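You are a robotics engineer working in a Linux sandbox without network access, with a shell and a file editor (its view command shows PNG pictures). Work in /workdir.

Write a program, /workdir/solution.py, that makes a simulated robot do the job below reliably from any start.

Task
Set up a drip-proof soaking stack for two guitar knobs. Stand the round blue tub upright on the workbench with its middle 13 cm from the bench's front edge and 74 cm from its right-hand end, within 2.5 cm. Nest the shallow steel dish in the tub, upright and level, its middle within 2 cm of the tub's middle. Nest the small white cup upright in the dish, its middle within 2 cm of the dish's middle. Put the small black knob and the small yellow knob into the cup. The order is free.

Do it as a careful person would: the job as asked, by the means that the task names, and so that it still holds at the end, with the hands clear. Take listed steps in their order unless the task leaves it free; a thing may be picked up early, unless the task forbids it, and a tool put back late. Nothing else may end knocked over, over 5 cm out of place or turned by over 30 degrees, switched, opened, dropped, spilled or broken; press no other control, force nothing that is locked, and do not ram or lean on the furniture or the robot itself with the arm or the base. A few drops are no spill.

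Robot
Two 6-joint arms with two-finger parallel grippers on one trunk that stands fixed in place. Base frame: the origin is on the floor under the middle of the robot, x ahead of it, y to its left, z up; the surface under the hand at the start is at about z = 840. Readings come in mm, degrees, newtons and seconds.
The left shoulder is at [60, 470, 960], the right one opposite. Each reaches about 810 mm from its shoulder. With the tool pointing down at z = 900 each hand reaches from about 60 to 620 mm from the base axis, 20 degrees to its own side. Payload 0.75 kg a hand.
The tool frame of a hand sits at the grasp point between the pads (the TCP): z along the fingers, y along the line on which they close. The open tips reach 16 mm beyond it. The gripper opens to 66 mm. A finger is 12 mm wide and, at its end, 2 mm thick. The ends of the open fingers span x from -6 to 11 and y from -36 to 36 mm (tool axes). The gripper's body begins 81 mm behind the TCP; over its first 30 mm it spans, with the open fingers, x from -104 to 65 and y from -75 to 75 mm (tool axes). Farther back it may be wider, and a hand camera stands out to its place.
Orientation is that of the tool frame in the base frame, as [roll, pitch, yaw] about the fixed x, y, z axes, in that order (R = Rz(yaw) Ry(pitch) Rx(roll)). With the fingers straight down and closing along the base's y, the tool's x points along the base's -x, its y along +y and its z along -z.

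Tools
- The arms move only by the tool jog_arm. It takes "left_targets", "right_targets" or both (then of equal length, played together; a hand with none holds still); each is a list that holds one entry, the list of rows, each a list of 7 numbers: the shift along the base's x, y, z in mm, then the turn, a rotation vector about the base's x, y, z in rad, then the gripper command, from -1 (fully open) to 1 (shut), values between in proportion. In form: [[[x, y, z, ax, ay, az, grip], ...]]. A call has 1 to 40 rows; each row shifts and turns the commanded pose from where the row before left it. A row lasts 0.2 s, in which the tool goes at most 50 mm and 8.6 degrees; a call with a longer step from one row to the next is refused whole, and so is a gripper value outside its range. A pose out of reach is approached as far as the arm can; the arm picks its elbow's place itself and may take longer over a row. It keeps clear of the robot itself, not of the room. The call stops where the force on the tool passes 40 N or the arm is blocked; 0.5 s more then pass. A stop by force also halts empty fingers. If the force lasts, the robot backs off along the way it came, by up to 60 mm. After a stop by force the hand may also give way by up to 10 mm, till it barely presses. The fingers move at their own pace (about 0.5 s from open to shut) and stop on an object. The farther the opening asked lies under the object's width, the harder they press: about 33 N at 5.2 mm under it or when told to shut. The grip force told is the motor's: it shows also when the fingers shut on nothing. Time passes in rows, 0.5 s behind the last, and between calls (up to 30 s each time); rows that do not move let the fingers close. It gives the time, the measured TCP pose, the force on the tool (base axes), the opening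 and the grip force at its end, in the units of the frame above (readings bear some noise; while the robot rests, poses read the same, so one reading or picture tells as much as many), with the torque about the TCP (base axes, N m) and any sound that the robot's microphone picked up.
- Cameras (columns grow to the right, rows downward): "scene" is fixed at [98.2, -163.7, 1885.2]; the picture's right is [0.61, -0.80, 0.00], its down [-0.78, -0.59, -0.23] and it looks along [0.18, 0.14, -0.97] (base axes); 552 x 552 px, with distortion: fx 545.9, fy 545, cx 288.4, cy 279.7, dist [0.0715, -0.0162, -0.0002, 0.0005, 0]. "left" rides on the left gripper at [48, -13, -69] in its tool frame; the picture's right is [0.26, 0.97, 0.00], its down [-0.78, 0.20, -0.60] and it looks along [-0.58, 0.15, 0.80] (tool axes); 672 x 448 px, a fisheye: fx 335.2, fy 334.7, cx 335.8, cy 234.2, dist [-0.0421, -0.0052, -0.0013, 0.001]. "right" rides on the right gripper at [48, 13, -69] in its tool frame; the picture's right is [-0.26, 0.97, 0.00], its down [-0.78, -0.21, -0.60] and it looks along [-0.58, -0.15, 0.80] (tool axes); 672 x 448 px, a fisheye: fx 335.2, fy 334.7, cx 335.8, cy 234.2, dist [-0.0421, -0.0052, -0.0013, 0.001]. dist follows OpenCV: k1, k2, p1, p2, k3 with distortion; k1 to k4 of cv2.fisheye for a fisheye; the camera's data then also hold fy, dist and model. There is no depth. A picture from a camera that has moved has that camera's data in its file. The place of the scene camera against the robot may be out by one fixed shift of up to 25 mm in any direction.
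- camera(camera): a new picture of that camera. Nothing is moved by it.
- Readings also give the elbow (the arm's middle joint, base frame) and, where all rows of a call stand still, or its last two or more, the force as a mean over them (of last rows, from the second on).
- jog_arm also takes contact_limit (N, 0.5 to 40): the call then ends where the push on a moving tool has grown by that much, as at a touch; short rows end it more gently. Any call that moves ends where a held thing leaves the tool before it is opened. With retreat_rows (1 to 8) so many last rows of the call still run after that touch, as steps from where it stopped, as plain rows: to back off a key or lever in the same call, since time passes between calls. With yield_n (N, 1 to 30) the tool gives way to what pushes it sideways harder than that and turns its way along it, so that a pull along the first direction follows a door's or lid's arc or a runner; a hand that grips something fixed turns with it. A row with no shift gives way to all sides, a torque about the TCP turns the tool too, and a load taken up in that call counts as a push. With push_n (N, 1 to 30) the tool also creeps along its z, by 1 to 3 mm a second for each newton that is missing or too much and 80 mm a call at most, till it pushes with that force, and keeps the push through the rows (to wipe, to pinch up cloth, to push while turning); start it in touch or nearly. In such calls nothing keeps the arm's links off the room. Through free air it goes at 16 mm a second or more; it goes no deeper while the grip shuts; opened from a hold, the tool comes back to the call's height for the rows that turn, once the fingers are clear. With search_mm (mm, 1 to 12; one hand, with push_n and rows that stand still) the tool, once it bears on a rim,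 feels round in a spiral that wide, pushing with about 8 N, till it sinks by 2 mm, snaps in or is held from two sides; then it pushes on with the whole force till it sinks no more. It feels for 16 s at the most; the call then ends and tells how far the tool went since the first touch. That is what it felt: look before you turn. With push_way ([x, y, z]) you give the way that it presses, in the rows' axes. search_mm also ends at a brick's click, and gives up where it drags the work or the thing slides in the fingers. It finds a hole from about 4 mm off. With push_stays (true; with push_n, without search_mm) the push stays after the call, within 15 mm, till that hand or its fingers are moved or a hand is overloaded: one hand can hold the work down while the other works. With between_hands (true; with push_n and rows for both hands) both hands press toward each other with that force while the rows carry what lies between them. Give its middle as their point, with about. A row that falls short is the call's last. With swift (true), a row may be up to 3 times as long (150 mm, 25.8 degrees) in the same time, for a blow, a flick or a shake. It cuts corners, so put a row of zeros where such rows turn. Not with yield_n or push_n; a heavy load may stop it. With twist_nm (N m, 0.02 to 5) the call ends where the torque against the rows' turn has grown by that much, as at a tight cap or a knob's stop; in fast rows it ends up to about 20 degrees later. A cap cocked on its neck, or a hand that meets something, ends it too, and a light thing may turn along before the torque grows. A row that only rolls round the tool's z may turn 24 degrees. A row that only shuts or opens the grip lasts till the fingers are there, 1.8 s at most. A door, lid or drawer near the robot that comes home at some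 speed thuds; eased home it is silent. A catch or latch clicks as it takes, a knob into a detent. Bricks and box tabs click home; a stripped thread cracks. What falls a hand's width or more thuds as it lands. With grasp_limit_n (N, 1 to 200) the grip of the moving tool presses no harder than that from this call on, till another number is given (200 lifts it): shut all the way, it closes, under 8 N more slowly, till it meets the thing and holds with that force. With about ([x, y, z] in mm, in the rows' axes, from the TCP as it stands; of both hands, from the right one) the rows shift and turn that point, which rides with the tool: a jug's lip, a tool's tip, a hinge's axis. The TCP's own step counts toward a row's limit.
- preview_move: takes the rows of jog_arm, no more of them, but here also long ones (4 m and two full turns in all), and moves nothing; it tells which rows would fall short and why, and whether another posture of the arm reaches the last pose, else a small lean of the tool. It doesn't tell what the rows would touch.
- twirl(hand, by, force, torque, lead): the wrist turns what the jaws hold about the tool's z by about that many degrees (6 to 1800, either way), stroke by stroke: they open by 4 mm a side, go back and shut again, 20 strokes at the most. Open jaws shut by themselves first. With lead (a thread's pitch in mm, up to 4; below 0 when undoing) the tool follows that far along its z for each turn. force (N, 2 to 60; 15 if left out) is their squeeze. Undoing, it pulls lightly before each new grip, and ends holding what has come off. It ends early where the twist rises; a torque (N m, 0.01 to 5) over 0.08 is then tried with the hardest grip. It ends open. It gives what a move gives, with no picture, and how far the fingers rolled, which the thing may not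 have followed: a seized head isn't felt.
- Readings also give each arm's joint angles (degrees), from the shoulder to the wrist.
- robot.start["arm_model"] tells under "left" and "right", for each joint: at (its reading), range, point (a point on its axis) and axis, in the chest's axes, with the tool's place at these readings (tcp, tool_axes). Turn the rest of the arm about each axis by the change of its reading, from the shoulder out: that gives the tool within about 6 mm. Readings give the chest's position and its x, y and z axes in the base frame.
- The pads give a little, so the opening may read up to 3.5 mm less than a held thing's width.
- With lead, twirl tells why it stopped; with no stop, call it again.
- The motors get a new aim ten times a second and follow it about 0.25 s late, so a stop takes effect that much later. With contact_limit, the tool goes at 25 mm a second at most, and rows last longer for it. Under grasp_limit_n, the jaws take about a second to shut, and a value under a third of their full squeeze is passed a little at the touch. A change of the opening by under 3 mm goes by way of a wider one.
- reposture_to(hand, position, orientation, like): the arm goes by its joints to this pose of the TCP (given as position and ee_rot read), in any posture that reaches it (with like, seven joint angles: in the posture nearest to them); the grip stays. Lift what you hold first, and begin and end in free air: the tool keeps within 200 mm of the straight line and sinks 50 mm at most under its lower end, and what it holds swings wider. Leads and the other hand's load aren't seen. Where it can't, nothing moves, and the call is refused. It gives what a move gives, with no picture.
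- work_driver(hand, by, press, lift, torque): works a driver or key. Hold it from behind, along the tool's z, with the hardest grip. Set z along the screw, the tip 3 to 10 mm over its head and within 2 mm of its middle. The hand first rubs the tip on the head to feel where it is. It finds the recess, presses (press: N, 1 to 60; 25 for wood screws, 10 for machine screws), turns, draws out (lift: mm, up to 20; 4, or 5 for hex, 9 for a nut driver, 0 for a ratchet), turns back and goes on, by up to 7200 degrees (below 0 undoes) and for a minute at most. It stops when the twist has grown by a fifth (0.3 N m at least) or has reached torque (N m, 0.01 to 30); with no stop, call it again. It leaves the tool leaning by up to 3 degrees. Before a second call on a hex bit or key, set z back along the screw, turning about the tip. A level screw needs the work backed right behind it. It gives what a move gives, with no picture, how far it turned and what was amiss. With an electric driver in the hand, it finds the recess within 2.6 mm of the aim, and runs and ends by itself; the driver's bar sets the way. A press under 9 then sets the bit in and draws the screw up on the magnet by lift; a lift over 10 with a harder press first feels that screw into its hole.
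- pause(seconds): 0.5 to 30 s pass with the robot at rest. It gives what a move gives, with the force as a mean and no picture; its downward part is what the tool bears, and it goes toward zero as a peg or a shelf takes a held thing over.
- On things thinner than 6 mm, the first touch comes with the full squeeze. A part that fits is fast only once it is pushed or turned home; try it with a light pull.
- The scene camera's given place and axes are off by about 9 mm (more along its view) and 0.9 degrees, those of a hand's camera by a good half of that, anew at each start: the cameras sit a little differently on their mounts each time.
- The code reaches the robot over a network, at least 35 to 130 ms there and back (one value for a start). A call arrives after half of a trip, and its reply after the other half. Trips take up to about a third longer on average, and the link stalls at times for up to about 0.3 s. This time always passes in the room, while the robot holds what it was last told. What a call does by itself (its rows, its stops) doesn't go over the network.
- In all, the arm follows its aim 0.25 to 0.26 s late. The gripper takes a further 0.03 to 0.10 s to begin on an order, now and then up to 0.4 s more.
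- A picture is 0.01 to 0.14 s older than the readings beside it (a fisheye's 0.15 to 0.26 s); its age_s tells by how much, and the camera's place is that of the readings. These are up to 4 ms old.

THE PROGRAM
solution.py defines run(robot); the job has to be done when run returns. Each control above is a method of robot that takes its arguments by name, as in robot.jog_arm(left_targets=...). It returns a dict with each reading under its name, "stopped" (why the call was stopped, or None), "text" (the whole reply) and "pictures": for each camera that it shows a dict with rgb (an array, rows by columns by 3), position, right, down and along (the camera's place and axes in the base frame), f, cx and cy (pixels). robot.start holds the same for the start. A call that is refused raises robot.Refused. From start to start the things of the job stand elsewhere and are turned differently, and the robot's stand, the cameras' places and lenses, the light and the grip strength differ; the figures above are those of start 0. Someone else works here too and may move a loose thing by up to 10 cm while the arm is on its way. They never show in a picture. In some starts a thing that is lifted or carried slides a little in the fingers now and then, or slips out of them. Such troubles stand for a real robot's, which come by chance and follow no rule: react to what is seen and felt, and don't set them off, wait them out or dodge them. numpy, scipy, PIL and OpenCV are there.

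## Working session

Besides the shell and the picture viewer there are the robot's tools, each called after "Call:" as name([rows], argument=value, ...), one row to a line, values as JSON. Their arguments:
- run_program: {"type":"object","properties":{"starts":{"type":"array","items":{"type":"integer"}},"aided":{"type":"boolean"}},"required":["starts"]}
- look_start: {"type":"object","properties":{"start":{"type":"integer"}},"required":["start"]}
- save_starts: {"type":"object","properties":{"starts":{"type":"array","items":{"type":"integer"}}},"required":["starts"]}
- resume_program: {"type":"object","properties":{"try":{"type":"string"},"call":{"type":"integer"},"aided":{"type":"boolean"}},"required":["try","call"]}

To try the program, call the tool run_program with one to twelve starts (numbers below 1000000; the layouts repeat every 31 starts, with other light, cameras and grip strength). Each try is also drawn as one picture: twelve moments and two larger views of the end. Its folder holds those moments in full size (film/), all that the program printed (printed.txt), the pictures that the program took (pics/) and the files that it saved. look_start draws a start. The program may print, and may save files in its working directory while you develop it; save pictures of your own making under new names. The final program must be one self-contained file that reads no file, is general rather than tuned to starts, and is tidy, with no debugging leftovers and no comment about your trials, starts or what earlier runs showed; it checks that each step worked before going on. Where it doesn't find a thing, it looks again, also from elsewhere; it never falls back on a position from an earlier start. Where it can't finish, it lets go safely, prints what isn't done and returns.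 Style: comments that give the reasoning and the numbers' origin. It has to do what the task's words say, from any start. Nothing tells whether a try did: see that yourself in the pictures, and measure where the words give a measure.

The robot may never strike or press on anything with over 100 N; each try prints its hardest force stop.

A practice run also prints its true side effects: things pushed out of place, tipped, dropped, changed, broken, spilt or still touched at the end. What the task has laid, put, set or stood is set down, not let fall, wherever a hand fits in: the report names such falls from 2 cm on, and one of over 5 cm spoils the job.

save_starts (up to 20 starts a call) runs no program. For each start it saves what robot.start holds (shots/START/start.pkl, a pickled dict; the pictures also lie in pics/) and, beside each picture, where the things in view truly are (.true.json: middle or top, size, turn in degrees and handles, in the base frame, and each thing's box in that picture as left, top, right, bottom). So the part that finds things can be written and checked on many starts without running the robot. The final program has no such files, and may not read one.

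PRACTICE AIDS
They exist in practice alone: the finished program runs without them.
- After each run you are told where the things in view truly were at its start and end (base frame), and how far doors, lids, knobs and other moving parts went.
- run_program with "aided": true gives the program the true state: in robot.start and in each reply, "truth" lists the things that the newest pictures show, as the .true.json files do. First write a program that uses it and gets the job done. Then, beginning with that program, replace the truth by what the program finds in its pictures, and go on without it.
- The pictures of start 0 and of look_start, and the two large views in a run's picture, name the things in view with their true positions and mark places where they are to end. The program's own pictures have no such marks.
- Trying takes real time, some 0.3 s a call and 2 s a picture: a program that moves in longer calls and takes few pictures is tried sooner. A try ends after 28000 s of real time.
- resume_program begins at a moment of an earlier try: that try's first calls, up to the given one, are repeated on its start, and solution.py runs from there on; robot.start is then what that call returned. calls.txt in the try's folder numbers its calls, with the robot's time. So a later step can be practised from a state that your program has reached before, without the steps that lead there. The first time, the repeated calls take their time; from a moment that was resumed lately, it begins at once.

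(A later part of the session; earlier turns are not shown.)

View /workdir/dev/m1.png

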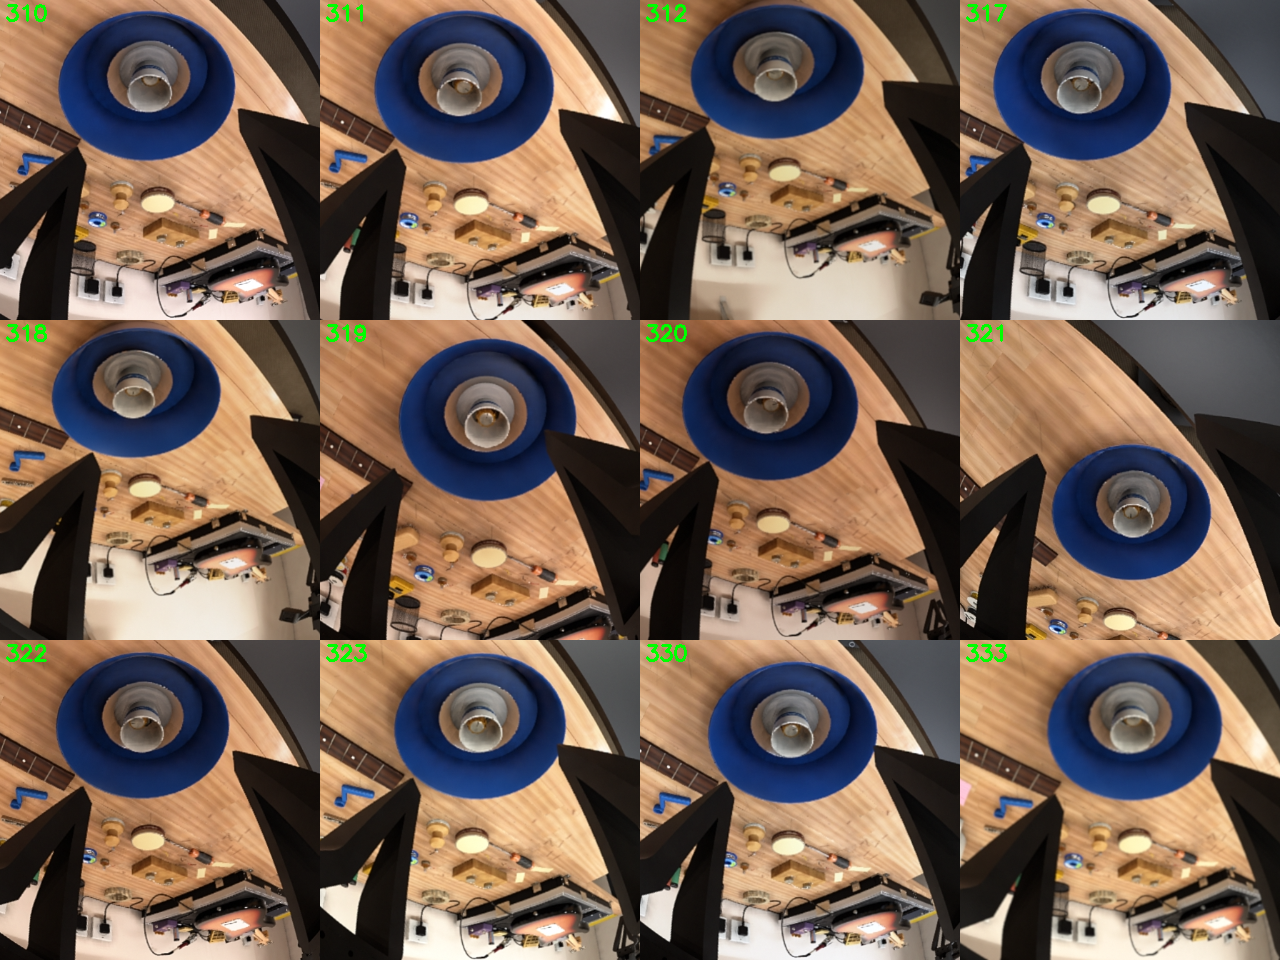

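Call:
run_program(starts=[334,335,336,337,338,339,340,5003,27182,314159,77777,901234], aided=false)

```text
start 334: the program ran to its end; ended at 321 s after 127 calls; force stops 0; side effects: none; picture: runs/018_start334/film.png
truly, at the start (base frame, mm): plastic tub middle [277.0, 97.0, 875.0], turned -90.0 degrees; workbench front edge top [325.0, -20.0, 840.0], turned -90.0 degrees; steel parts dish middle [409.0, -215.0, 852.0], turned -6.0 degrees; floor tub top [277.0, 97.0, 844.0], turned -90.0 degrees; dosing cup middle [245.0, -202.0, 868.0], turned 132.0 degrees; parts dish top [409.0, -215.0, 844.0], turned -6.0 degrees; spare knob middle [372.0, -429.0, 846.0], turned -21.0 degrees; spare knob middle [288.0, -347.0, 846.0], turned 13.0 degrees; masking tape scrap middle [520.0, 455.0, 841.0]; cross screwdriver middle [520.0, 300.0, 852.0], turned -86.0 degrees; masking tape scrap middle [595.0, 445.0, 841.0]; wire clipping middle [574.0, 370.0, 841.0], turned -70.0 degrees; spare fretboard middle [520.0, -260.0, 843.0], turned -88.0 degrees; wire clipping middle [569.0, 324.0, 841.0], turned -115.0 degrees; fret file middle [588.0, -430.0, 845.0], turned -86.0 degrees; pliers middle [522.0, -600.0, 848.0], turned -100.0 degrees
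truly, at the end (base frame, mm): plastic tub middle [334.0, -27.0, 875.0], turned -106.0 degrees; workbench front edge top [325.0, -20.0, 840.0], turned -90.0 degrees; steel parts dish middle [331.0, -24.0, 856.0], turned 20.0 degrees; floor tub top [334.0, -27.0, 844.0], turned -106.0 degrees; dosing cup middle [331.0, -24.0, 876.0], turned 135.0 degrees; parts dish top [331.0, -24.0, 848.0], turned 20.0 degrees; spare knob middle [337.0, -20.0, 871.0], turned 38.0 degrees; spare knob middle [331.0, -22.0, 858.0], turned 44.0 degrees; masking tape scrap middle [520.0, 455.0, 841.0]; pliers middle [522.0, -600.0, 848.0], turned -100.0 degrees; cross screwdriver middle [520.0, 300.0, 852.0], turned -86.0 degrees; fret file middle [588.0, -430.0, 845.0], turned -86.0 degrees; wire clipping middle [574.0, 370.0, 841.0], turned -70.0 degrees; masking tape scrap middle [595.0, 445.0, 841.0]; spare fretboard middle [520.0, -260.0, 843.0], turned -88.0 degrees; wire clipping middle [569.0, 324.0, 841.0], turned -115.0 degrees
truly, parts that move: ground wire turns from 0 (shut) to 12 (open) degrees: 3.9 at the start, 3.9 to 3.9 on the way, 3.9 at the end

start 335: the program ran to its end; ended at 335 s after 134 calls; force stops 0; side effects: none; picture: runs/018_start335/film.png
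truly, at the start (base frame, mm): plastic tub middle [372.0, 288.0, 875.0], turned 174.0 degrees; workbench front edge top [325.0, -20.0, 840.0], turned -90.0 degrees; steel parts dish middle [383.0, -227.0, 852.0], turned 10.0 degrees; floor tub top [372.0, 288.0, 844.0], turned 174.0 degrees; dosing cup middle [231.0, -239.0, 868.0], turned -66.0 degrees; parts dish top [383.0, -227.0, 844.0], turned 10.0 degrees; spare knob middle [255.0, -307.0, 846.0], turned 165.0 degrees; spare knob middle [216.0, -379.0, 846.0], turned 159.0 degrees; felt polishing pad middle [560.0, 100.0, 863.0], turned -90.0 degrees; polish tin middle [540.0, 180.0, 850.0], turned -90.0 degrees; spare fretboard middle [520.0, -260.0, 843.0], turned -88.0 degrees; fret brush middle [615.0, 10.0, 857.0], turned -20.0 degrees; used potentiometer middle [602.0, 133.0, 854.0], turned -60.0 degrees; string winder middle [602.0, -79.0, 848.0], turned -65.0 degrees; cross screwdriver middle [520.0, 300.0, 852.0], turned -86.0 degrees; fret file middle [588.0, -430.0, 845.0], turned -86.0 degrees
truly, at the end (base frame, mm): plastic tub middle [322.0, -31.0, 875.0], turned 138.0 degrees; workbench front edge top [325.0, -20.0, 840.0], turned -90.0 degrees; steel parts dish middle [323.0, -34.0, 856.0], turned 30.0 degrees; floor tub top [322.0, -31.0, 844.0], turned 138.0 degrees; dosing cup middle [324.0, -35.0, 876.0], turned -60.0 degrees; parts dish top [323.0, -34.0, 848.0], turned 30.0 degrees; spare knob middle [328.0, -36.0, 871.0], turned 123.0 degrees; spare knob middle [325.0, -33.0, 858.0], turned -170.0 degrees; masking tape scrap middle [520.0, 455.0, 841.0]; pliers middle [522.0, -600.0, 848.0], turned -100.0 degrees; cross screwdriver middle [520.0, 300.0, 852.0], turned -86.0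 degrees; fret file middle [588.0, -430.0, 845.0], turned -86.0 degrees; masking tape scrap middle [595.0, 445.0, 841.0]; spare fretboard middle [520.0, -260.0, 843.0], turned -88.0 degrees; wire clipping middle [574.0, 271.0, 841.0], turned 70.0 degrees; rubber stamp middle [670.0, -370.0, 879.0], turned -90.0 degrees
truly, parts that move: ground wire turns from 0 (shut) to 12 (open) degrees: 3.9 at the start, 3.9 to 3.9 on the way, 3.9 at the end; top tool cabinet drawer slides from 0 (shut) to 365 (open) mm: 0 at the start, 0 to 0 on the way, 0 at the end; second tool cabinet drawer slides from 0 (shut) to 365 (open) mm: 0 at the start, 0 to 0 on the way, 0 at the end

start 336: the program ran to its end; ended at 357 s after 138 calls; force stops 0; side effects: none; picture: runs/018_start336/film.png
truly, at the start (base frame, mm): plastic tub middle [312.0, 247.0, 875.0], turned 4.0 degrees; workbench front edge top [325.0, -70.0, 840.0], turned -90.0 degrees; steel parts dish middle [381.0, -281.0, 852.0], turned 166.0 degrees; floor tub top [312.0, 247.0, 844.0], turned 4.0 degrees; dosing cup middle [263.0, -367.0, 868.0], turned -135.0 degrees; parts dish top [381.0, -281.0, 844.0], turned 166.0 degrees; spare knob middle [404.0, -411.0, 846.0], turned -82.0 degrees; spare knob middle [277.0, -474.0, 846.0], turned -86.0 degrees; masking tape scrap middle [520.0, 405.0, 841.0]; cross screwdriver middle [520.0, 250.0, 852.0], turned -86.0 degrees; masking tape scrap middle [595.0, 395.0, 841.0]; spare fretboard middle [520.0, -310.0, 843.0], turned -88.0 degrees
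truly, at the end (base frame, mm): plastic tub middle [326.0, -69.0, 875.0], turned -25.0 degrees; workbench front edge top [325.0, -70.0, 840.0], turned -90.0 degrees; steel parts dish middle [325.0, -67.0, 856.0], turned -163.0 degrees; floor tub top [326.0, -69.0, 844.0], turned -25.0 degrees; dosing cup middle [329.0, -64.0, 876.0], turned -98.0 degrees; parts dish top [325.0, -67.0, 848.0], turned -163.0 degrees; spare knob middle [328.0, -59.0, 871.0], turned -3.0 degrees; masking tape scrap middle [520.0, 405.0, 841.0]; spare fretboard middle [520.0, -310.0, 843.0], turned -88.0 degrees; pliers middle [522.0, -650.0, 848.0], turned -100.0 degrees; fret file middle [588.0, -480.0, 845.0], turned -86.0 degrees; cross screwdriver middle [520.0, 250.0, 852.0], turned -86.0 degrees; masking tape scrap middle [595.0, 395.0, 841.0]; rubber stamp middle [670.0, -420.0, 879.0], turned -90.0 degrees; job card middle [635.0, -290.0, 840.0]; ink pad middle [700.0, -540.0, 848.0], turned -90.0 degrees
truly, parts that move: ground wire turns from 0 (shut) to 12 (open) degrees: 3.9 at the start, 3.9 to 3.9 on the way, 3.9 at the end

start 337: the program ran to its end; ended at 349 s after 138 calls; force stops 0; side effects: none; picture: runs/018_start337/film.png
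truly, at the start (base frame, mm): plastic tub middle [292.0, 81.0, 875.0], turned -83.0 degrees; workbench front edge top [325.0, -20.0, 840.0], turned -90.0 degrees; steel parts dish middle [368.0, -243.0, 852.0], turned -88.0 degrees; floor tub top [292.0, 81.0, 844.0], turned -83.0 degrees; dosing cup middle [230.0, -260.0, 868.0], turned 79.0 degrees; parts dish top [368.0, -243.0, 844.0], turned -88.0 degrees; spare knob middle [411.0, -347.0, 846.0], turned -10.0 degrees; spare knob middle [292.0, -434.0, 846.0], turned -135.0 degrees; masking tape scrap middle [520.0, 455.0, 841.0]; cross screwdriver middle [520.0, 300.0, 852.0], turned -86.0 degrees; masking tape scrap middle [595.0, 445.0, 841.0]; pliers middle [522.0, -600.0, 848.0], turned -100.0 degrees; fret file middle [588.0, -430.0, 845.0], turned -86.0 degrees; spare fretboard middle [520.0, -260.0, 843.0], turned -88.0 degrees; wiring jig middle [640.0, 315.0, 860.0], turned -90.0 degrees; polish tin middle [540.0, 180.0, 850.0], turned -90.0 degrees
truly, at the end (base frame, mm): plastic tub middle [327.0, -22.0, 875.0], turned -82.0 degrees; workbench front edge top [325.0, -20.0, 840.0], turned -90.0 degrees; steel parts dish middle [325.0, -21.0, 856.0], turned -63.0 degrees; floor tub top [327.0, -22.0, 844.0], turned -82.0 degrees; dosing cup middle [325.0, -20.0, 876.0], turned 86.0 degrees; parts dish top [325.0, -21.0, 848.0], turned -63.0 degrees; spare knob middle [323.0, -18.0, 871.0], turned 30.0 degrees; spare knob middle [327.0, -21.0, 858.0], turned -85.0 degrees; masking tape scrap middle [520.0, 455.0, 841.0]; pliers middle [522.0, -600.0, 848.0], turned -100.0 degrees; cross screwdriver middle [520.0, 300.0, 852.0], turned -86.0 degrees; fret file middle [588.0, -430.0, 845.0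], turned -86.0 degrees; masking tape scrap middle [595.0, 445.0, 841.0]; spare fretboard middle [520.0, -260.0, 843.0], turned -88.0 degrees; ground wire middle [647.0, 314.0, 886.0], turned to 3.9 degrees (shut 0.0, open 12.0); wiring jig middle [640.0, 315.0, 860.0], turned -90.0 degrees
truly, parts that move: ground wire turns from 0 (shut) to 12 (open) degrees: 3.9 at the start, 3.9 to 3.9 on the way, 3.9 at the end; second tool cabinet drawer slides from 0 (shut) to 365 (open) mm: 0 at the start, 0 to 0 on the way, 0 at the end

start 338: the program ran to its end; ended at 319 s after 129 calls; force stops 0; side effects: none; picture: runs/018_start338/film.png
truly, at the start (base frame, mm): plastic tub middle [346.0, 101.0, 875.0], turned 88.0 degrees; workbench front edge top [375.0, -70.0, 840.0], turned -90.0 degrees; steel parts dish middle [437.0, -311.0, 852.0], turned -104.0 degrees; floor tub top [346.0, 101.0, 844.0], turned 88.0 degrees; dosing cup middle [282.0, -253.0, 868.0], turned 106.0 degrees; parts dish top [437.0, -311.0, 844.0], turned -104.0 degrees; spare knob middle [427.0, -497.0, 846.0], turned -27.0 degrees; spare knob middle [373.0, -413.0, 846.0], turned 62.0 degrees; masking tape scrap middle [570.0, 405.0, 841.0]; spare fretboard middle [570.0, -310.0, 843.0], turned -88.0 degrees; masking tape scrap middle [645.0, 395.0, 841.0]; cross screwdriver middle [570.0, 250.0, 852.0], turned -86.0 degrees; fret file middle [638.0, -480.0, 845.0], turned -86.0 degrees; wiring jig middle [690.0, 265.0, 860.0], turned -90.0 degrees; job card middle [685.0, -290.0, 840.0]; spring cavity cover middle [730.0, 725.0, 965.0], turned -104.0 degrees
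truly, at the end (base frame, mm): plastic tub middle [376.0, -70.0, 875.0], turned 81.0 degrees; workbench front edge top [375.0, -70.0, 840.0], turned -90.0 degrees; steel parts dish middle [375.0, -69.0, 856.0], turned -74.0 degrees; floor tub top [376.0, -70.0, 844.0], turned 81.0 degrees; dosing cup middle [374.0, -70.0, 876.0], turned 113.0 degrees; parts dish top [375.0, -69.0, 848.0], turned -74.0 degrees; spare knob middle [375.0, -71.0, 871.0], turned 26.0 degrees; spare knob middle [374.0, -70.0, 858.0], turned 102.0 degrees; masking tape scrap middle [570.0, 405.0, 841.0]; spare fretboard middle [570.0, -310.0, 843.0], turned -88.0 degrees; pliers middle [572.0, -650.0, 848.0], turned -100.0 degrees; fret file middle [638.0, -480.0, 845.0], turned -86.0 degrees; cross screwdriver middle [570.0, 250.0, 852.0], turned -86.0 degrees; masking tape scrap middle [645.0, 395.0, 841.0]
truly, parts that move: ground wire turns from 0 (shut) to 12 (open) degrees: 3.9 at the start, 3.9 to 3.9 on the way, 3.9 at the end; second tool cabinet drawer slides from 0 (shut) to 365 (open) mm: 0 at the start, 0 to 0 on the way, 0 at the end; cleaner start button slides from 0 (shut) to 2 (open) mm: -0 at the start, -0 to -0 on the way, -0 at the end

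start 339: the program ran to its end; ended at 326 s after 130 calls; force stops 0; side effects: none; picture: runs/018_start339/film.png
truly, at the start (base frame, mm): plastic tub middle [306.0, 289.0, 875.0], turned 10.0 degrees; workbench front edge top [325.0, -20.0, 840.0], turned -90.0 degrees; steel parts dish middle [382.0, -215.0, 852.0], turned 10.0 degrees; floor tub top [306.0, 289.0, 844.0], turned 10.0 degrees; dosing cup middle [247.0, -248.0, 868.0], turned 32.0 degrees; parts dish top [382.0, -215.0, 844.0], turned 10.0 degrees; spare knob middle [378.0, -342.0, 846.0], turned -34.0 degrees; spare knob middle [236.0, -419.0, 846.0], turned -131.0 degrees; masking tape scrap middle [520.0, 455.0, 841.0]; cross screwdriver middle [520.0, 300.0, 852.0], turned -86.0 degrees; spare fretboard middle [520.0, -260.0, 843.0], turned -88.0 degrees; masking tape scrap middle [595.0, 445.0, 841.0]; wire clipping middle [574.0, 370.0, 841.0], turned -70.0 degrees; wiring jig middle [640.0, 315.0, 860.0], turned -90.0 degrees; fret file middle [588.0, -430.0, 845.0], turned -86.0 degrees; job card middle [635.0, -240.0, 840.0]
truly, at the end (base frame, mm): plastic tub middle [324.0, -21.0, 875.0], turned 3.0 degrees; workbench front edge top [325.0, -20.0, 840.0], turned -90.0 degrees; steel parts dish middle [326.0, -23.0, 856.0], turned 28.0 degrees; floor tub top [324.0, -21.0, 844.0], turned 3.0 degrees; dosing cup middle [329.0, -22.0, 876.0], turned 41.0 degrees; parts dish top [326.0, -23.0, 848.0], turned 28.0 degrees; spare knob middle [324.0, -23.0, 871.0], turned 12.0 degrees; masking tape scrap middle [520.0, 455.0, 841.0]; pliers middle [522.0, -600.0, 848.0], turned -100.0 degrees; cross screwdriver middle [520.0, 300.0, 852.0], turned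 -86.0 degrees; fret file middle [588.0, -430.0, 845.0], turned -86.0 degrees; masking tape scrap middle [595.0, 445.0, 841.0]; spare fretboard middle [520.0, -260.0, 843.0], turned -88.0 degrees; wiring jig middle [640.0, 315.0, 860.0], turned -90.0 degrees; rubber stamp middle [670.0, -370.0, 879.0], turned -90.0 degrees; ink pad middle [700.0, -490.0, 848.0], turned -90.0 degrees
truly, parts that move: ground wire turns from 0 (shut) to 12 (open) degrees: 3.9 at the start, 3.9 to 3.9 on the way, 3.9 at the end; second tool cabinet drawer slides from 0 (shut) to 365 (open) mm: 0 at the start, 0 to 0 on the way, 0 at the end

start 340: the program ran to its end; ended at 375 s after 149 calls; force stops 0; side effects: none; picture: runs/018_start340/film.png
truly, at the start (base frame, mm): plastic tub middle [387.0, 278.0, 875.0], turned 17.0 degrees; workbench front edge top [375.0, -70.0, 840.0], turned -90.0 degrees; steel parts dish middle [443.0, -320.0, 852.0], turned 2.0 degrees; floor tub top [387.0, 278.0, 844.0], turned 17.0 degrees; dosing cup middle [334.0, -332.0, 868.0], turned 83.0 degrees; parts dish top [443.0, -320.0, 844.0], turned 2.0 degrees; spare knob middle [277.0, -367.0, 846.0], turned 122.0 degrees; spare knob middle [276.0, -445.0, 846.0], turned -150.0 degrees; masking tape scrap middle [570.0, 405.0, 841.0]; spare fretboard middle [570.0, -310.0, 843.0], turned -88.0 degrees
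truly, at the end (base frame, mm): plastic tub middle [373.0, -67.0, 875.0], turned -21.0 degrees; workbench front edge top [375.0, -70.0, 840.0], turned -90.0 degrees; steel parts dish middle [373.0, -67.0, 856.0], turned 14.0 degrees; floor tub top [373.0, -67.0, 844.0], turned -21.0 degrees; dosing cup middle [373.0, -66.0, 876.0], turned 106.0 degrees; parts dish top [373.0, -67.0, 848.0], turned 14.0 degrees; spare knob middle [375.0, -65.0, 871.0], turned 156.0 degrees; masking tape scrap middle [570.0, 405.0, 841.0]; spare fretboard middle [570.0, -310.0, 843.0], turned -88.0 degrees; pliers middle [572.0, -650.0, 848.0], turned -100.0 degrees; fret file middle [638.0, -480.0, 845.0], turned -86.0 degrees; cross screwdriver middle [570.0, 250.0, 852.0], turned -86.0 degrees; masking tape scrap middle [645.0, 395.0, 841.0]
truly, parts that move: top tool cabinet drawer slides from 0 (shut) to 365 (open) mm: 0 at the start, 0 to 0 on the way, 0 at the end; ground wire turns from 0 (shut) to 12 (open) degrees: 3.9 at the start, 3.9 to 3.9 on the way, 3.9 at the end; second tool cabinet drawer slides from 0 (shut) to 365 (open) mm: 0 at the start, 0 to 0 on the way, 0 at the end

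start 5003: the program ran to its end; ended at 313 s after 126 calls; force stops 0; side effects: none; picture: runs/018_start5003/film.png
truly, at the start (base frame, mm): plastic tub middle [346.0, 245.0, 875.0], turned -166.0 degrees; workbench front edge top [325.0, -20.0, 840.0], turned -90.0 degrees; steel parts dish middle [390.0, -229.0, 852.0], turned 122.0 degrees; floor tub top [346.0, 245.0, 844.0], turned -166.0 degrees; dosing cup middle [276.0, -228.0, 868.0], turned 100.0 degrees; parts dish top [390.0, -229.0, 844.0], turned 122.0 degrees; spare knob middle [350.0, -419.0, 846.0], turned -140.0 degrees; spare knob middle [237.0, -323.0, 846.0], turned 168.0 degrees; masking tape scrap middle [520.0, 455.0, 841.0]; spare fretboard middle [520.0, -260.0, 843.0], turned -88.0 degrees; cross screwdriver middle [520.0, 300.0, 852.0], turned -86.0 degrees; wire clipping middle [574.0, 370.0, 841.0], turned -70.0 degrees; masking tape scrap middle [595.0, 445.0, 841.0]; fret file middle [588.0, -430.0, 845.0], turned -86.0 degrees
truly, at the end (base frame, mm): plastic tub middle [332.0, -22.0, 875.0], turned 175.0 degrees; workbench front edge top [325.0, -20.0, 840.0], turned -90.0 degrees; steel parts dish middle [330.0, -18.0, 856.0], turned 148.0 degrees; floor tub top [332.0, -22.0, 844.0], turned 175.0 degrees; dosing cup middle [329.0, -20.0, 876.0], turned 112.0 degrees; parts dish top [330.0, -18.0, 848.0], turned 148.0 degrees; spare knob middle [330.0, -18.0, 871.0], turned -75.0 degrees; masking tape scrap middle [520.0, 455.0, 841.0]; pliers middle [522.0, -600.0, 848.0], turned -100.0 degrees; cross screwdriver middle [520.0, 300.0, 852.0], turned -86.0 degrees; fret file middle [588.0, -430.0, 845.0], turned -86.0 degrees; masking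 tape scrap middle [595.0, 445.0, 841.0]; spare fretboard middle [520.0, -260.0, 843.0], turned -88.0 degrees; wiring jig middle [640.0, 315.0, 860.0], turned -90.0 degrees; rubber stamp middle [670.0, -370.0, 879.0], turned -90.0 degrees; ink pad middle [700.0, -490.0, 848.0], turned -90.0 degrees
truly, parts that move: ground wire turns from 0 (shut) to 12 (open) degrees: 3.9 at the start, 3.9 to 3.9 on the way, 3.9 at the end

start 27182: the program ran to its end; ended at 425 s after 172 calls; force stops 0; side effects: none; picture: runs/018_start27182/film.png
truly, at the start (base frame, mm): plastic tub middle [312.0, 247.0, 875.0], turned 4.0 degrees; workbench front edge top [325.0, -70.0, 840.0], turned -90.0 degrees; steel parts dish middle [381.0, -281.0, 852.0], turned 166.0 degrees; floor tub top [312.0, 247.0, 844.0], turned 4.0 degrees; dosing cup middle [263.0, -367.0, 868.0], turned -135.0 degrees; parts dish top [381.0, -281.0, 844.0], turned 166.0 degrees; spare knob middle [404.0, -411.0, 846.0], turned -82.0 degrees; spare knob middle [277.0, -474.0, 846.0], turned -86.0 degrees; masking tape scrap middle [520.0, 405.0, 841.0]; spare fretboard middle [520.0, -310.0, 843.0], turned -88.0 degrees; masking tape scrap middle [595.0, 395.0, 841.0]; wire clipping middle [574.0, 320.0, 841.0], turned -70.0 degrees; cross screwdriver middle [520.0, 250.0, 852.0], turned -86.0 degrees; fret file middle [588.0, -480.0, 845.0], turned -86.0 degrees; ground wire middle [647.0, 264.0, 886.0], turned to 3.9 degrees (shut 0.0, open 12.0); spring cavity cover middle [680.0, 725.0, 965.0], turned -104.0 degrees
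truly, at the end (base frame, mm): plastic tub middle [322.0, -69.0, 875.0], turned -33.0 degrees; workbench front edge top [325.0, -70.0, 840.0], turned -90.0 degrees; steel parts dish middle [320.0, -65.0, 856.0], turned -162.0 degrees; floor tub top [322.0, -69.0, 844.0], turned -33.0 degrees; dosing cup middle [322.0, -64.0, 876.0], turned -103.0 degrees; parts dish top [320.0, -65.0, 848.0], turned -162.0 degrees; spare knob middle [317.0, -65.0, 871.0], turned -4.0 degrees; masking tape scrap middle [520.0, 405.0, 841.0]; spare fretboard middle [520.0, -310.0, 843.0], turned -88.0 degrees; pliers middle [522.0, -650.0, 848.0], turned -100.0 degrees; fret file middle [588.0, -480.0, 845.0], turned -86.0 degrees; cross screwdriver middle [520.0, 250.0, 852.0], turned -86.0 degrees; masking tape scrap middle [595.0, 395.0, 841.0]; rubber stamp middle [670.0, -420.0, 879.0], turned -90.0 degrees; ground wire middle [647.0, 264.0, 886.0], turned to 3.9 degrees (shut 0.0, open 12.0); job card middle [635.0, -290.0, 840.0]
truly, parts that move: ground wire turns from 0 (shut) to 12 (open) degrees: 3.9 at the start, 3.9 to 3.9 on the way, 3.9 at the end
looking again: the fingers met something on the way to the tub

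start 314159: the program ran to its end; ended at 361 s after 141 calls; force stops 0; side effects: none; picture: runs/018_start314159/film.png
truly, at the start (base frame, mm): plastic tub middle [368.0, 330.0, 875.0], turned 174.0 degrees; workbench front edge top [375.0, -20.0, 840.0], turned -90.0 degrees; steel parts dish middle [426.0, -238.0, 852.0], turned 12.0 degrees; floor tub top [368.0, 330.0, 844.0], turned 174.0 degrees; dosing cup middle [319.0, -194.0, 868.0], turned -26.0 degrees; parts dish top [426.0, -238.0, 844.0], turned 12.0 degrees; spare knob middle [500.0, -338.0, 846.0], turned 122.0 degrees; spare knob middle [335.0, -405.0, 846.0], turned -15.0 degrees; spare fretboard middle [570.0, -260.0, 843.0], turned -88.0 degrees; felt polishing pad middle [610.0, 100.0, 863.0], turned -90.0 degrees; polish tin middle [590.0, 180.0, 850.0], turned -90.0 degrees; fret brush middle [665.0, 10.0, 857.0], turned -20.0 degrees; string winder middle [652.0, -79.0, 848.0], turned -65.0 degrees; used potentiometer middle [652.0, 133.0, 854.0], turned -60.0 degrees; fret file middle [638.0, -430.0, 845.0], turned -86.0 degrees
truly, at the end (base frame, mm): plastic tub middle [387.0, -18.0, 875.0], turned 137.0 degrees; workbench front edge top [375.0, -20.0, 840.0], turned -90.0 degrees; steel parts dish middle [384.0, -17.0, 856.0], turned 38.0 degrees; floor tub top [387.0, -18.0, 844.0], turned 137.0 degrees; dosing cup middle [384.0, -16.0, 876.0], turned -19.0 degrees; parts dish top [384.0, -17.0, 848.0], turned 38.0 degrees; spare knob middle [386.0, -13.0, 871.0], turned 159.0 degrees; spare knob middle [384.0, -15.0, 858.0], turned 25.0 degrees; pliers middle [572.0, -600.0, 848.0], turned -100.0 degrees; cross screwdriver middle [570.0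, 300.0, 852.0], turned -86.0 degrees; spare fretboard middle [570.0, -260.0, 843.0], turned -88.0 degrees; fret file middle [638.0, -430.0, 845.0], turned -86.0 degrees; wire clipping middle [624.0, 370.0, 841.0], turned -70.0 degrees; masking tape scrap middle [645.0, 445.0, 841.0]; wire clipping middle [619.0, 324.0, 841.0], turned -115.0 degrees; wire clipping middle [624.0, 271.0, 841.0], turned 70.0 degrees
truly, parts that move: ground wire turns from 0 (shut) to 12 (open) degrees: 3.9 at the start, 3.9 to 3.9 on the way, 3.9 at the end; cleaner start button slides from 0 (shut) to 2 (open) mm: -0 at the start, -0 to -0 on the way, -0 at the end
looking again: the fingers closed on nothing where the tub was

start 77777: the program ran to its end; ended at 395 s after 163 calls; force stops 0; side effects: none; picture: runs/018_start77777/film.png
truly, at the start (base frame, mm): plastic tub middle [306.0, 289.0, 875.0], turned 10.0 degrees; workbench front edge top [325.0, -20.0, 840.0], turned -90.0 degrees; steel parts dish middle [382.0, -215.0, 852.0], turned 10.0 degrees; floor tub top [306.0, 289.0, 844.0], turned 10.0 degrees; dosing cup middle [247.0, -248.0, 868.0], turned 32.0 degrees; parts dish top [382.0, -215.0, 844.0], turned 10.0 degrees; spare knob middle [378.0, -342.0, 846.0], turned -34.0 degrees; spare knob middle [236.0, -419.0, 846.0], turned -131.0 degrees; spare fretboard middle [520.0, -260.0, 843.0], turned -88.0 degrees; felt polishing pad middle [560.0, 100.0, 863.0], turned -90.0 degrees; polish tin middle [540.0, 180.0, 850.0], turned -90.0 degrees; fret file middle [588.0, -430.0, 845.0], turned -86.0 degrees; fret brush middle [615.0, 10.0, 857.0], turned -20.0 degrees; string winder middle [602.0, -79.0, 848.0], turned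 -65.0 degrees; used potentiometer middle [602.0, 133.0, 854.0], turned -60.0 degrees; pliers middle [522.0, -600.0, 848.0], turned -100.0 degrees
truly, at the end (base frame, mm): plastic tub middle [322.0, -20.0, 875.0], turned 2.0 degrees; workbench front edge top [325.0, -20.0, 840.0], turned -90.0 degrees; steel parts dish middle [324.0, -23.0, 856.0], turned 29.0 degrees; floor tub top [322.0, -20.0, 844.0], turned 2.0 degrees; dosing cup middle [325.0, -23.0, 876.0], turned 40.0 degrees; parts dish top [324.0, -23.0, 848.0], turned 29.0 degrees; spare knob middle [323.0, -18.0, 871.0], turned 19.0 degrees; masking tape scrap middle [520.0, 455.0, 841.0]; pliers middle [522.0, -600.0, 848.0], turned -100.0 degrees; cross screwdriver middle [520.0, 300.0, 852.0], turned -86.0 degrees; fret file middle [588.0, -430.0, 845.0], turned -86.0 degrees; spare fretboard middle [520.0, -260.0, 843.0], turned -88.0 degrees; masking tape scrap middle [595.0, 445.0, 841.0]; wire clipping middle [569.0, 324.0, 841.0], turned -115.0 degrees; wire clipping middle [574.0, 271.0, 841.0], turned 70.0 degrees; rubber stamp middle [670.0, -370.0, 879.0], turned -90.0 degrees
truly, parts that move: ground wire turns from 0 (shut) to 12 (open) degrees: 3.9 at the start, 3.9 to 3.9 on the way, 3.9 at the end
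looking again: the fingers closed on nothing where the tub was

start 901234: the program ran to its end; ended at 354 s after 138 calls; force stops 0; side effects: none; picture: runs/018_start901234/film.png
truly, at the start (base frame, mm): plastic tub middle [362.0, 387.0, 875.0], turned -84.0 degrees; workbench front edge top [375.0, 30.0, 840.0], turned -90.0 degrees; steel parts dish middle [443.0, -177.0, 852.0], turned -123.0 degrees; floor tub top [362.0, 387.0, 844.0], turned -84.0 degrees; dosing cup middle [279.0, -256.0, 868.0], turned 79.0 degrees; parts dish top [443.0, -177.0, 844.0], turned -123.0 degrees; spare knob middle [416.0, -302.0, 846.0], turned 157.0 degrees; spare knob middle [310.0, -362.0, 846.0], turned -157.0 degrees; spare fretboard middle [570.0, -210.0, 843.0], turned -88.0 degrees; fret file middle [638.0, -380.0, 845.0], turned -86.0 degrees; felt polishing pad middle [610.0, 150.0, 863.0], turned -90.0 degrees; polish tin middle [590.0, 230.0, 850.0], turned -90.0 degrees; job card middle [685.0, -190.0, 840.0]; string winder middle [652.0, -29.0, 848.0], turned -65.0 degrees; fret brush middle [665.0, 60.0, 857.0], turned -20.0 degrees; pliers middle [572.0, -550.0, 848.0], turned -100.0 degrees
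truly, at the end (base frame, mm): plastic tub middle [381.0, 31.0, 875.0], turned -120.0 degrees; workbench front edge top [375.0, 30.0, 840.0], turned -90.0 degrees; steel parts dish middle [383.0, 29.0, 856.0], turned -108.0 degrees; floor tub top [381.0, 31.0, 844.0], turned -120.0 degrees; dosing cup middle [385.0, 29.0, 876.0], turned 92.0 degrees; parts dish top [383.0, 29.0, 848.0], turned -108.0 degrees; pliers middle [572.0, -550.0, 848.0], turned -100.0 degrees; cross screwdriver middle [570.0, 350.0, 852.0], turned -86.0 degrees; wire clipping middle [624.0, 420.0, 841.0], turned -70.0 degrees; wire clipping middle [619.0, 374.0, 841.0], turned -115.0 degrees; fret file middle [638.0, -380.0, 845.0], turned -86.0 degrees; wire clipping middle [624.0, 321.0, 841.0], turned 70.0 degrees; spare fretboard middle [570.0, -210.0, 843.0], turned -88.0 degrees; polish tin middle [590.0, 230.0, 850.0], turned -90.0 degrees; ground wire middle [697.0, 364.0, 886.0], turned to 3.9 degrees (shut 0.0, open 12.0); wiring jig middle [690.0, 365.0, 860.0], turned -90.0 degrees
truly, parts that move: ground wire turns from 0 (shut) to 12 (open) degrees: 3.9 at the start, 3.9 to 3.9 on the way, 3.9 at the end; top tool cabinet drawer slides from 0 (shut) to 365 (open) mm: 0 at the start, 0 to 0 on the way, 0 at the end
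looking again: the fingers closed on nothing where the black knob was
```

```bash
cd /workdir && ls runs/018_start901234/pics | grep png | tr '\n' ' '; echo; ls runs/018_start27182/pics | grep png | tr '\n' ' '; echo; sed -n 20,62p runs/018_start27182/calls.txt | awk '{printf "%s:%s:%s ", $1,$2,substr($4,1,3)}'; python3 - <<'EOF'
import glob,cv2,numpy as np
run='/workdir/runs/018_start901234'
p=sorted(glob.glob(run+'/pics/*_right.png'))[6:]
tiles=[]
for f in p:
    im=cv2.resize(cv2.imread(f),(336,224)); cv2.putText(im,f.split('/')[-1][:3],(5,20),0,0.7,(0,255,0),2); tiles.append(im)
while len(tiles)%4: tiles.append(np.zeros_like(tiles[0]))
cv2.imwrite('/workdir/dev/m1.png',np.vstack([np.hstack(tiles[i:i+4]) for i in range(0,len(tiles),4)]))
EOF
```

```text
000_left.png 000_right.png 000_scene.png 004_right.png 007_right.png 009_right.png 012_right.png 014_right.png 017_right.png 020_left.png 023_left.png 026_left.png 028_left.png 031_left.png 054_right.png 056_right.png 059_right.png 070_right.png 074_right.png 083_right.png 094_right.png 097_right.png 107_right.png 117_right.png 120_right.png 131_right.png 140_right.png 143_right.png 151_right.png 162_right.png 164_right.png 
000_left.png 000_right.png 000_scene.png 002_right.png 005_right.png 007_right.png 010_right.png 012_right.png 015_right.png 018_left.png 020_left.png 023_left.png 026_left.png 030_left.png 053_right.png 055_right.png 059_left.png 070_right.png 073_right.png 088_right.png 091_right.png 109_right.png 112_right.png 121_right.png 131_right.png 134_right.png 143_right.png 155_right.png 158_right.png 168_right.png 177_right.png 180_right.png 189_right.png 200_right.png 202_right.png 
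20:52.7:cam 21:91.3:jog 22:92.9:jog 23:92.9:cam 24:94.6:jog 25:97.6:jog 26:98.8:jog 27:101.4:jog 28:102.6:jog 29:104.0:jog 30:106.0:jog 31:107.5:jog 32:113.7:jog 33:116.5:jog 34:118.3:jog 35:120.3:jog 36:122.1:jog 37:123.8:jog 38:128.9:jog 39:136.1:jog 40:136.2:cam 41:139.6:jog 42:139.7:cam 43:143.0:jog 44:147.9:jog 45:148.0:cam 46:149.6:jog 47:152.1:jog 48:154.7:jog 49:155.9:jog 50:158.0:jog 51:159.7:jog 52:164.6:jog 53:168.4:jog 54:168.5:cam 55:175.7:jog 56:175.8:cam 57:177.4:jog 58:179.6:jog 59:182.2:jog 60:183.6:jog 61:185.6:jog 62:187.2:jog 
```

View /workdir/dev/m1.png

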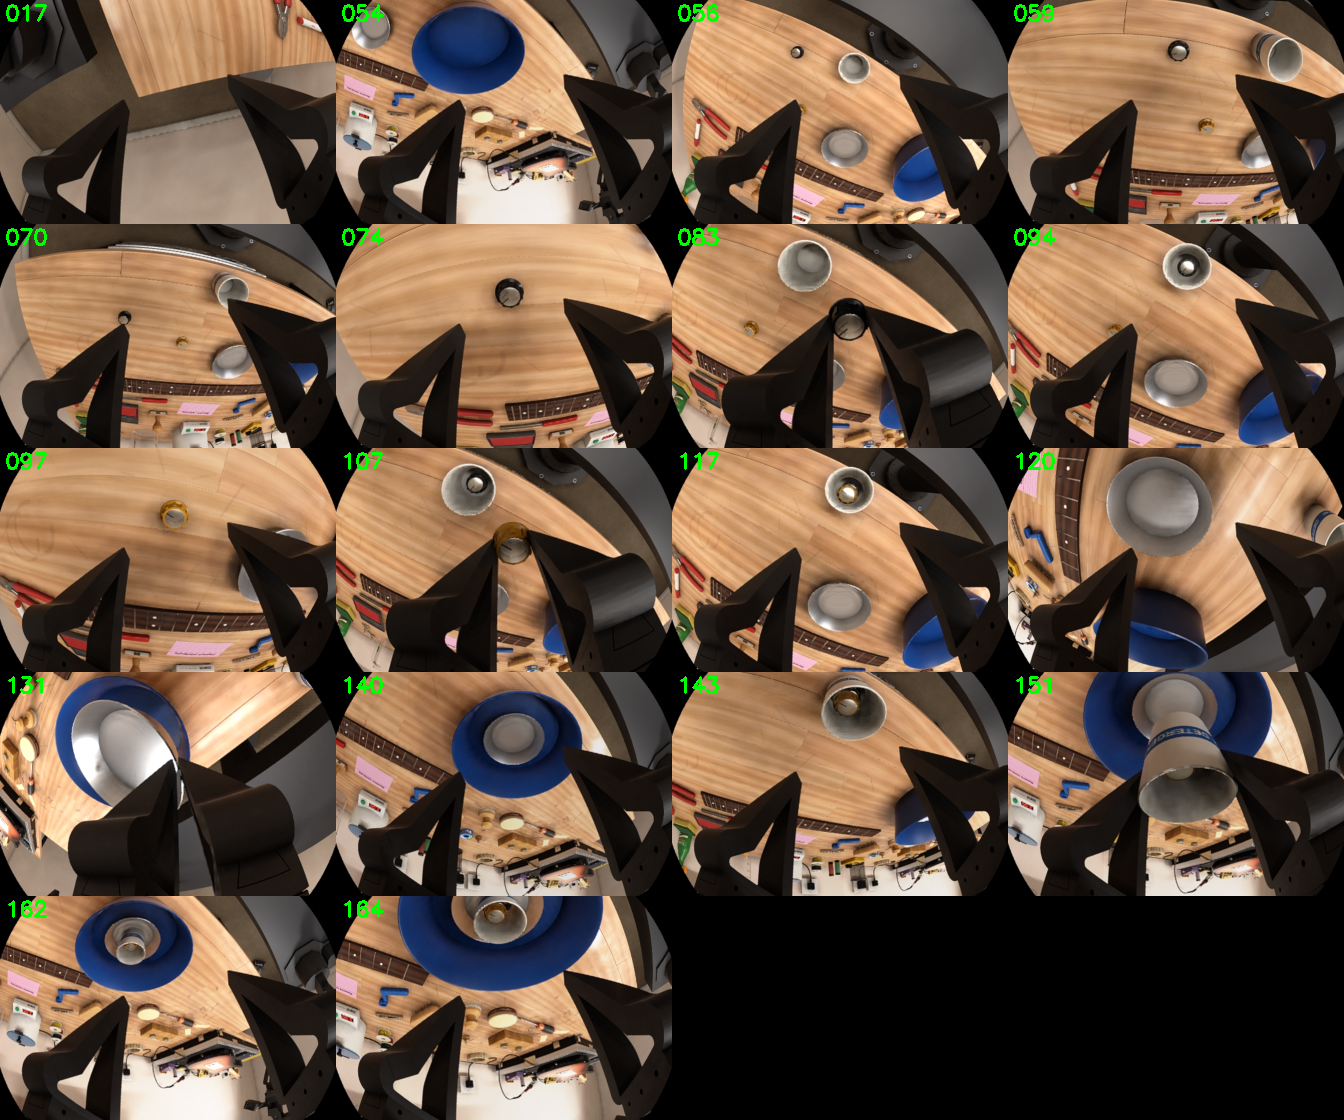

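View /workdir/runs/018_start27182/film.png

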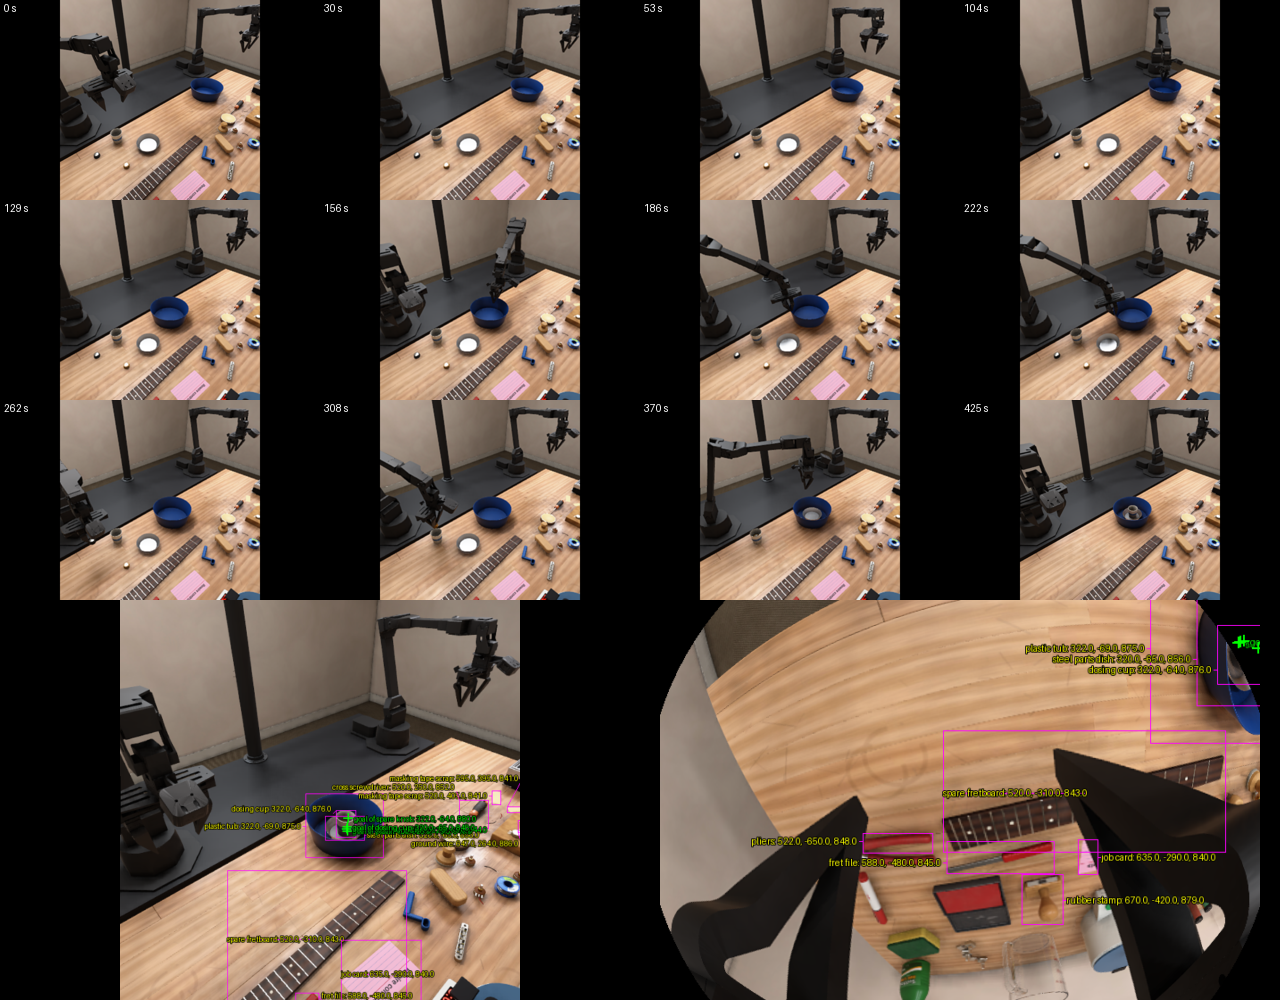

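```bash
cd /workdir && python3 - <<'EOF'
import glob,cv2,numpy as np
tiles=[]
def add(f,label,crop=None):
    im=cv2.imread(f); im=cv2.resize(im[:,112:560] if crop is None else im,(320,320) if crop is None else (320,320))
    cv2.putText(im,label,(5,20),0,0.6,(0,255,0),2); tiles.append(im)
for run in sorted(glob.glob('runs/018_*')):
    add(sorted(glob.glob(run+'/pics/*_right.png'))[-1],run.split('start')[-1])
for n in ('111','123'): add('runs/016_start208/pics/%s_right.png'%n,'208 pic '+n)
add('runs/018_start27182/pics/055_right.png','27182 pic 055'); add('runs/018_start27182/pics/070_right.png','27182 pic 070')
cv2.imwrite('dev/m1.png',np.vstack([np.hstack(tiles[i:i+4]) for i in range(0,len(tiles),4)]))
EOF
cmp solution.py runs/018_start334/solution.py && echo "file is the one that was run"; cat runs/01[678]_*/printed.txt | sort | uniq -c
```

```text
file is the one that was run
      2 looking again: the black knob has been moved
      1 looking again: the cup has been moved
      1 looking again: the fingers closed on nothing where the black knob was
      1 looking again: the fingers closed on nothing where the dish was
      5 looking again: the fingers closed on nothing where the tub was
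      1 looking again: the fingers met something on the way to the tub
      1 looking again: the left hand was stopped: stopped in row 15 (left hand): the held thing left the tool; the commanded pose is now the measured one
      1 looking again: the right hand was stopped: stopped in row 8 (right hand): the held thing left the tool; the commanded pose is now the measured one
      1 looking again: the yellow knob has been moved
```

View /workdir/dev/m1.png

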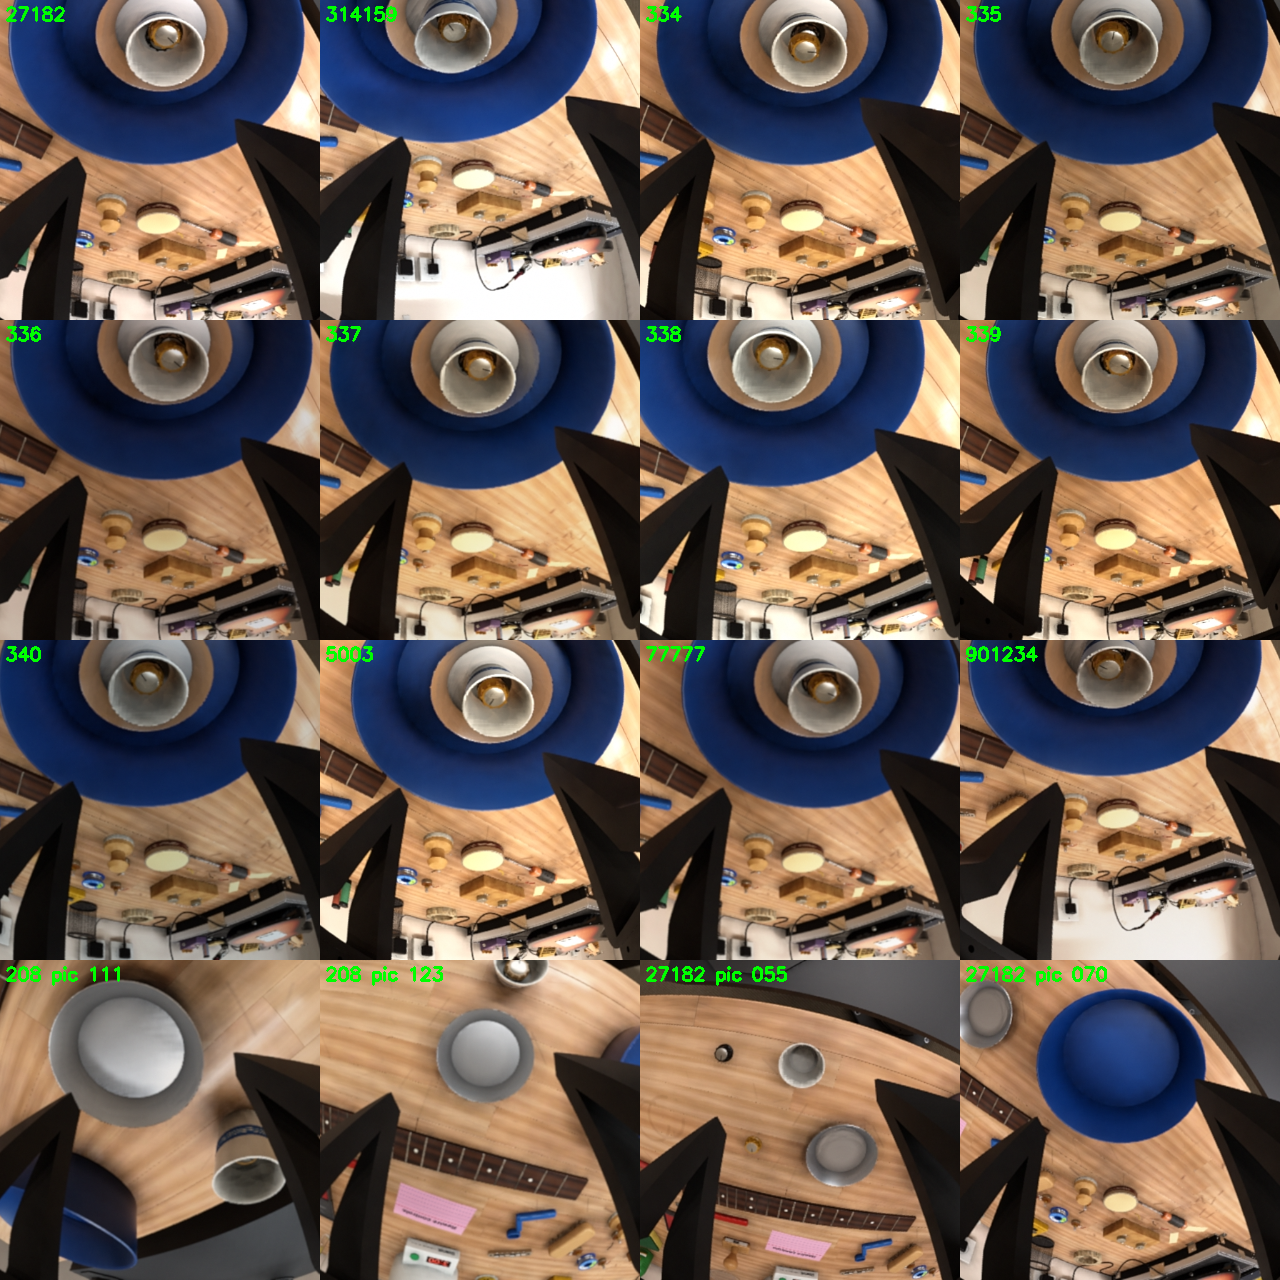

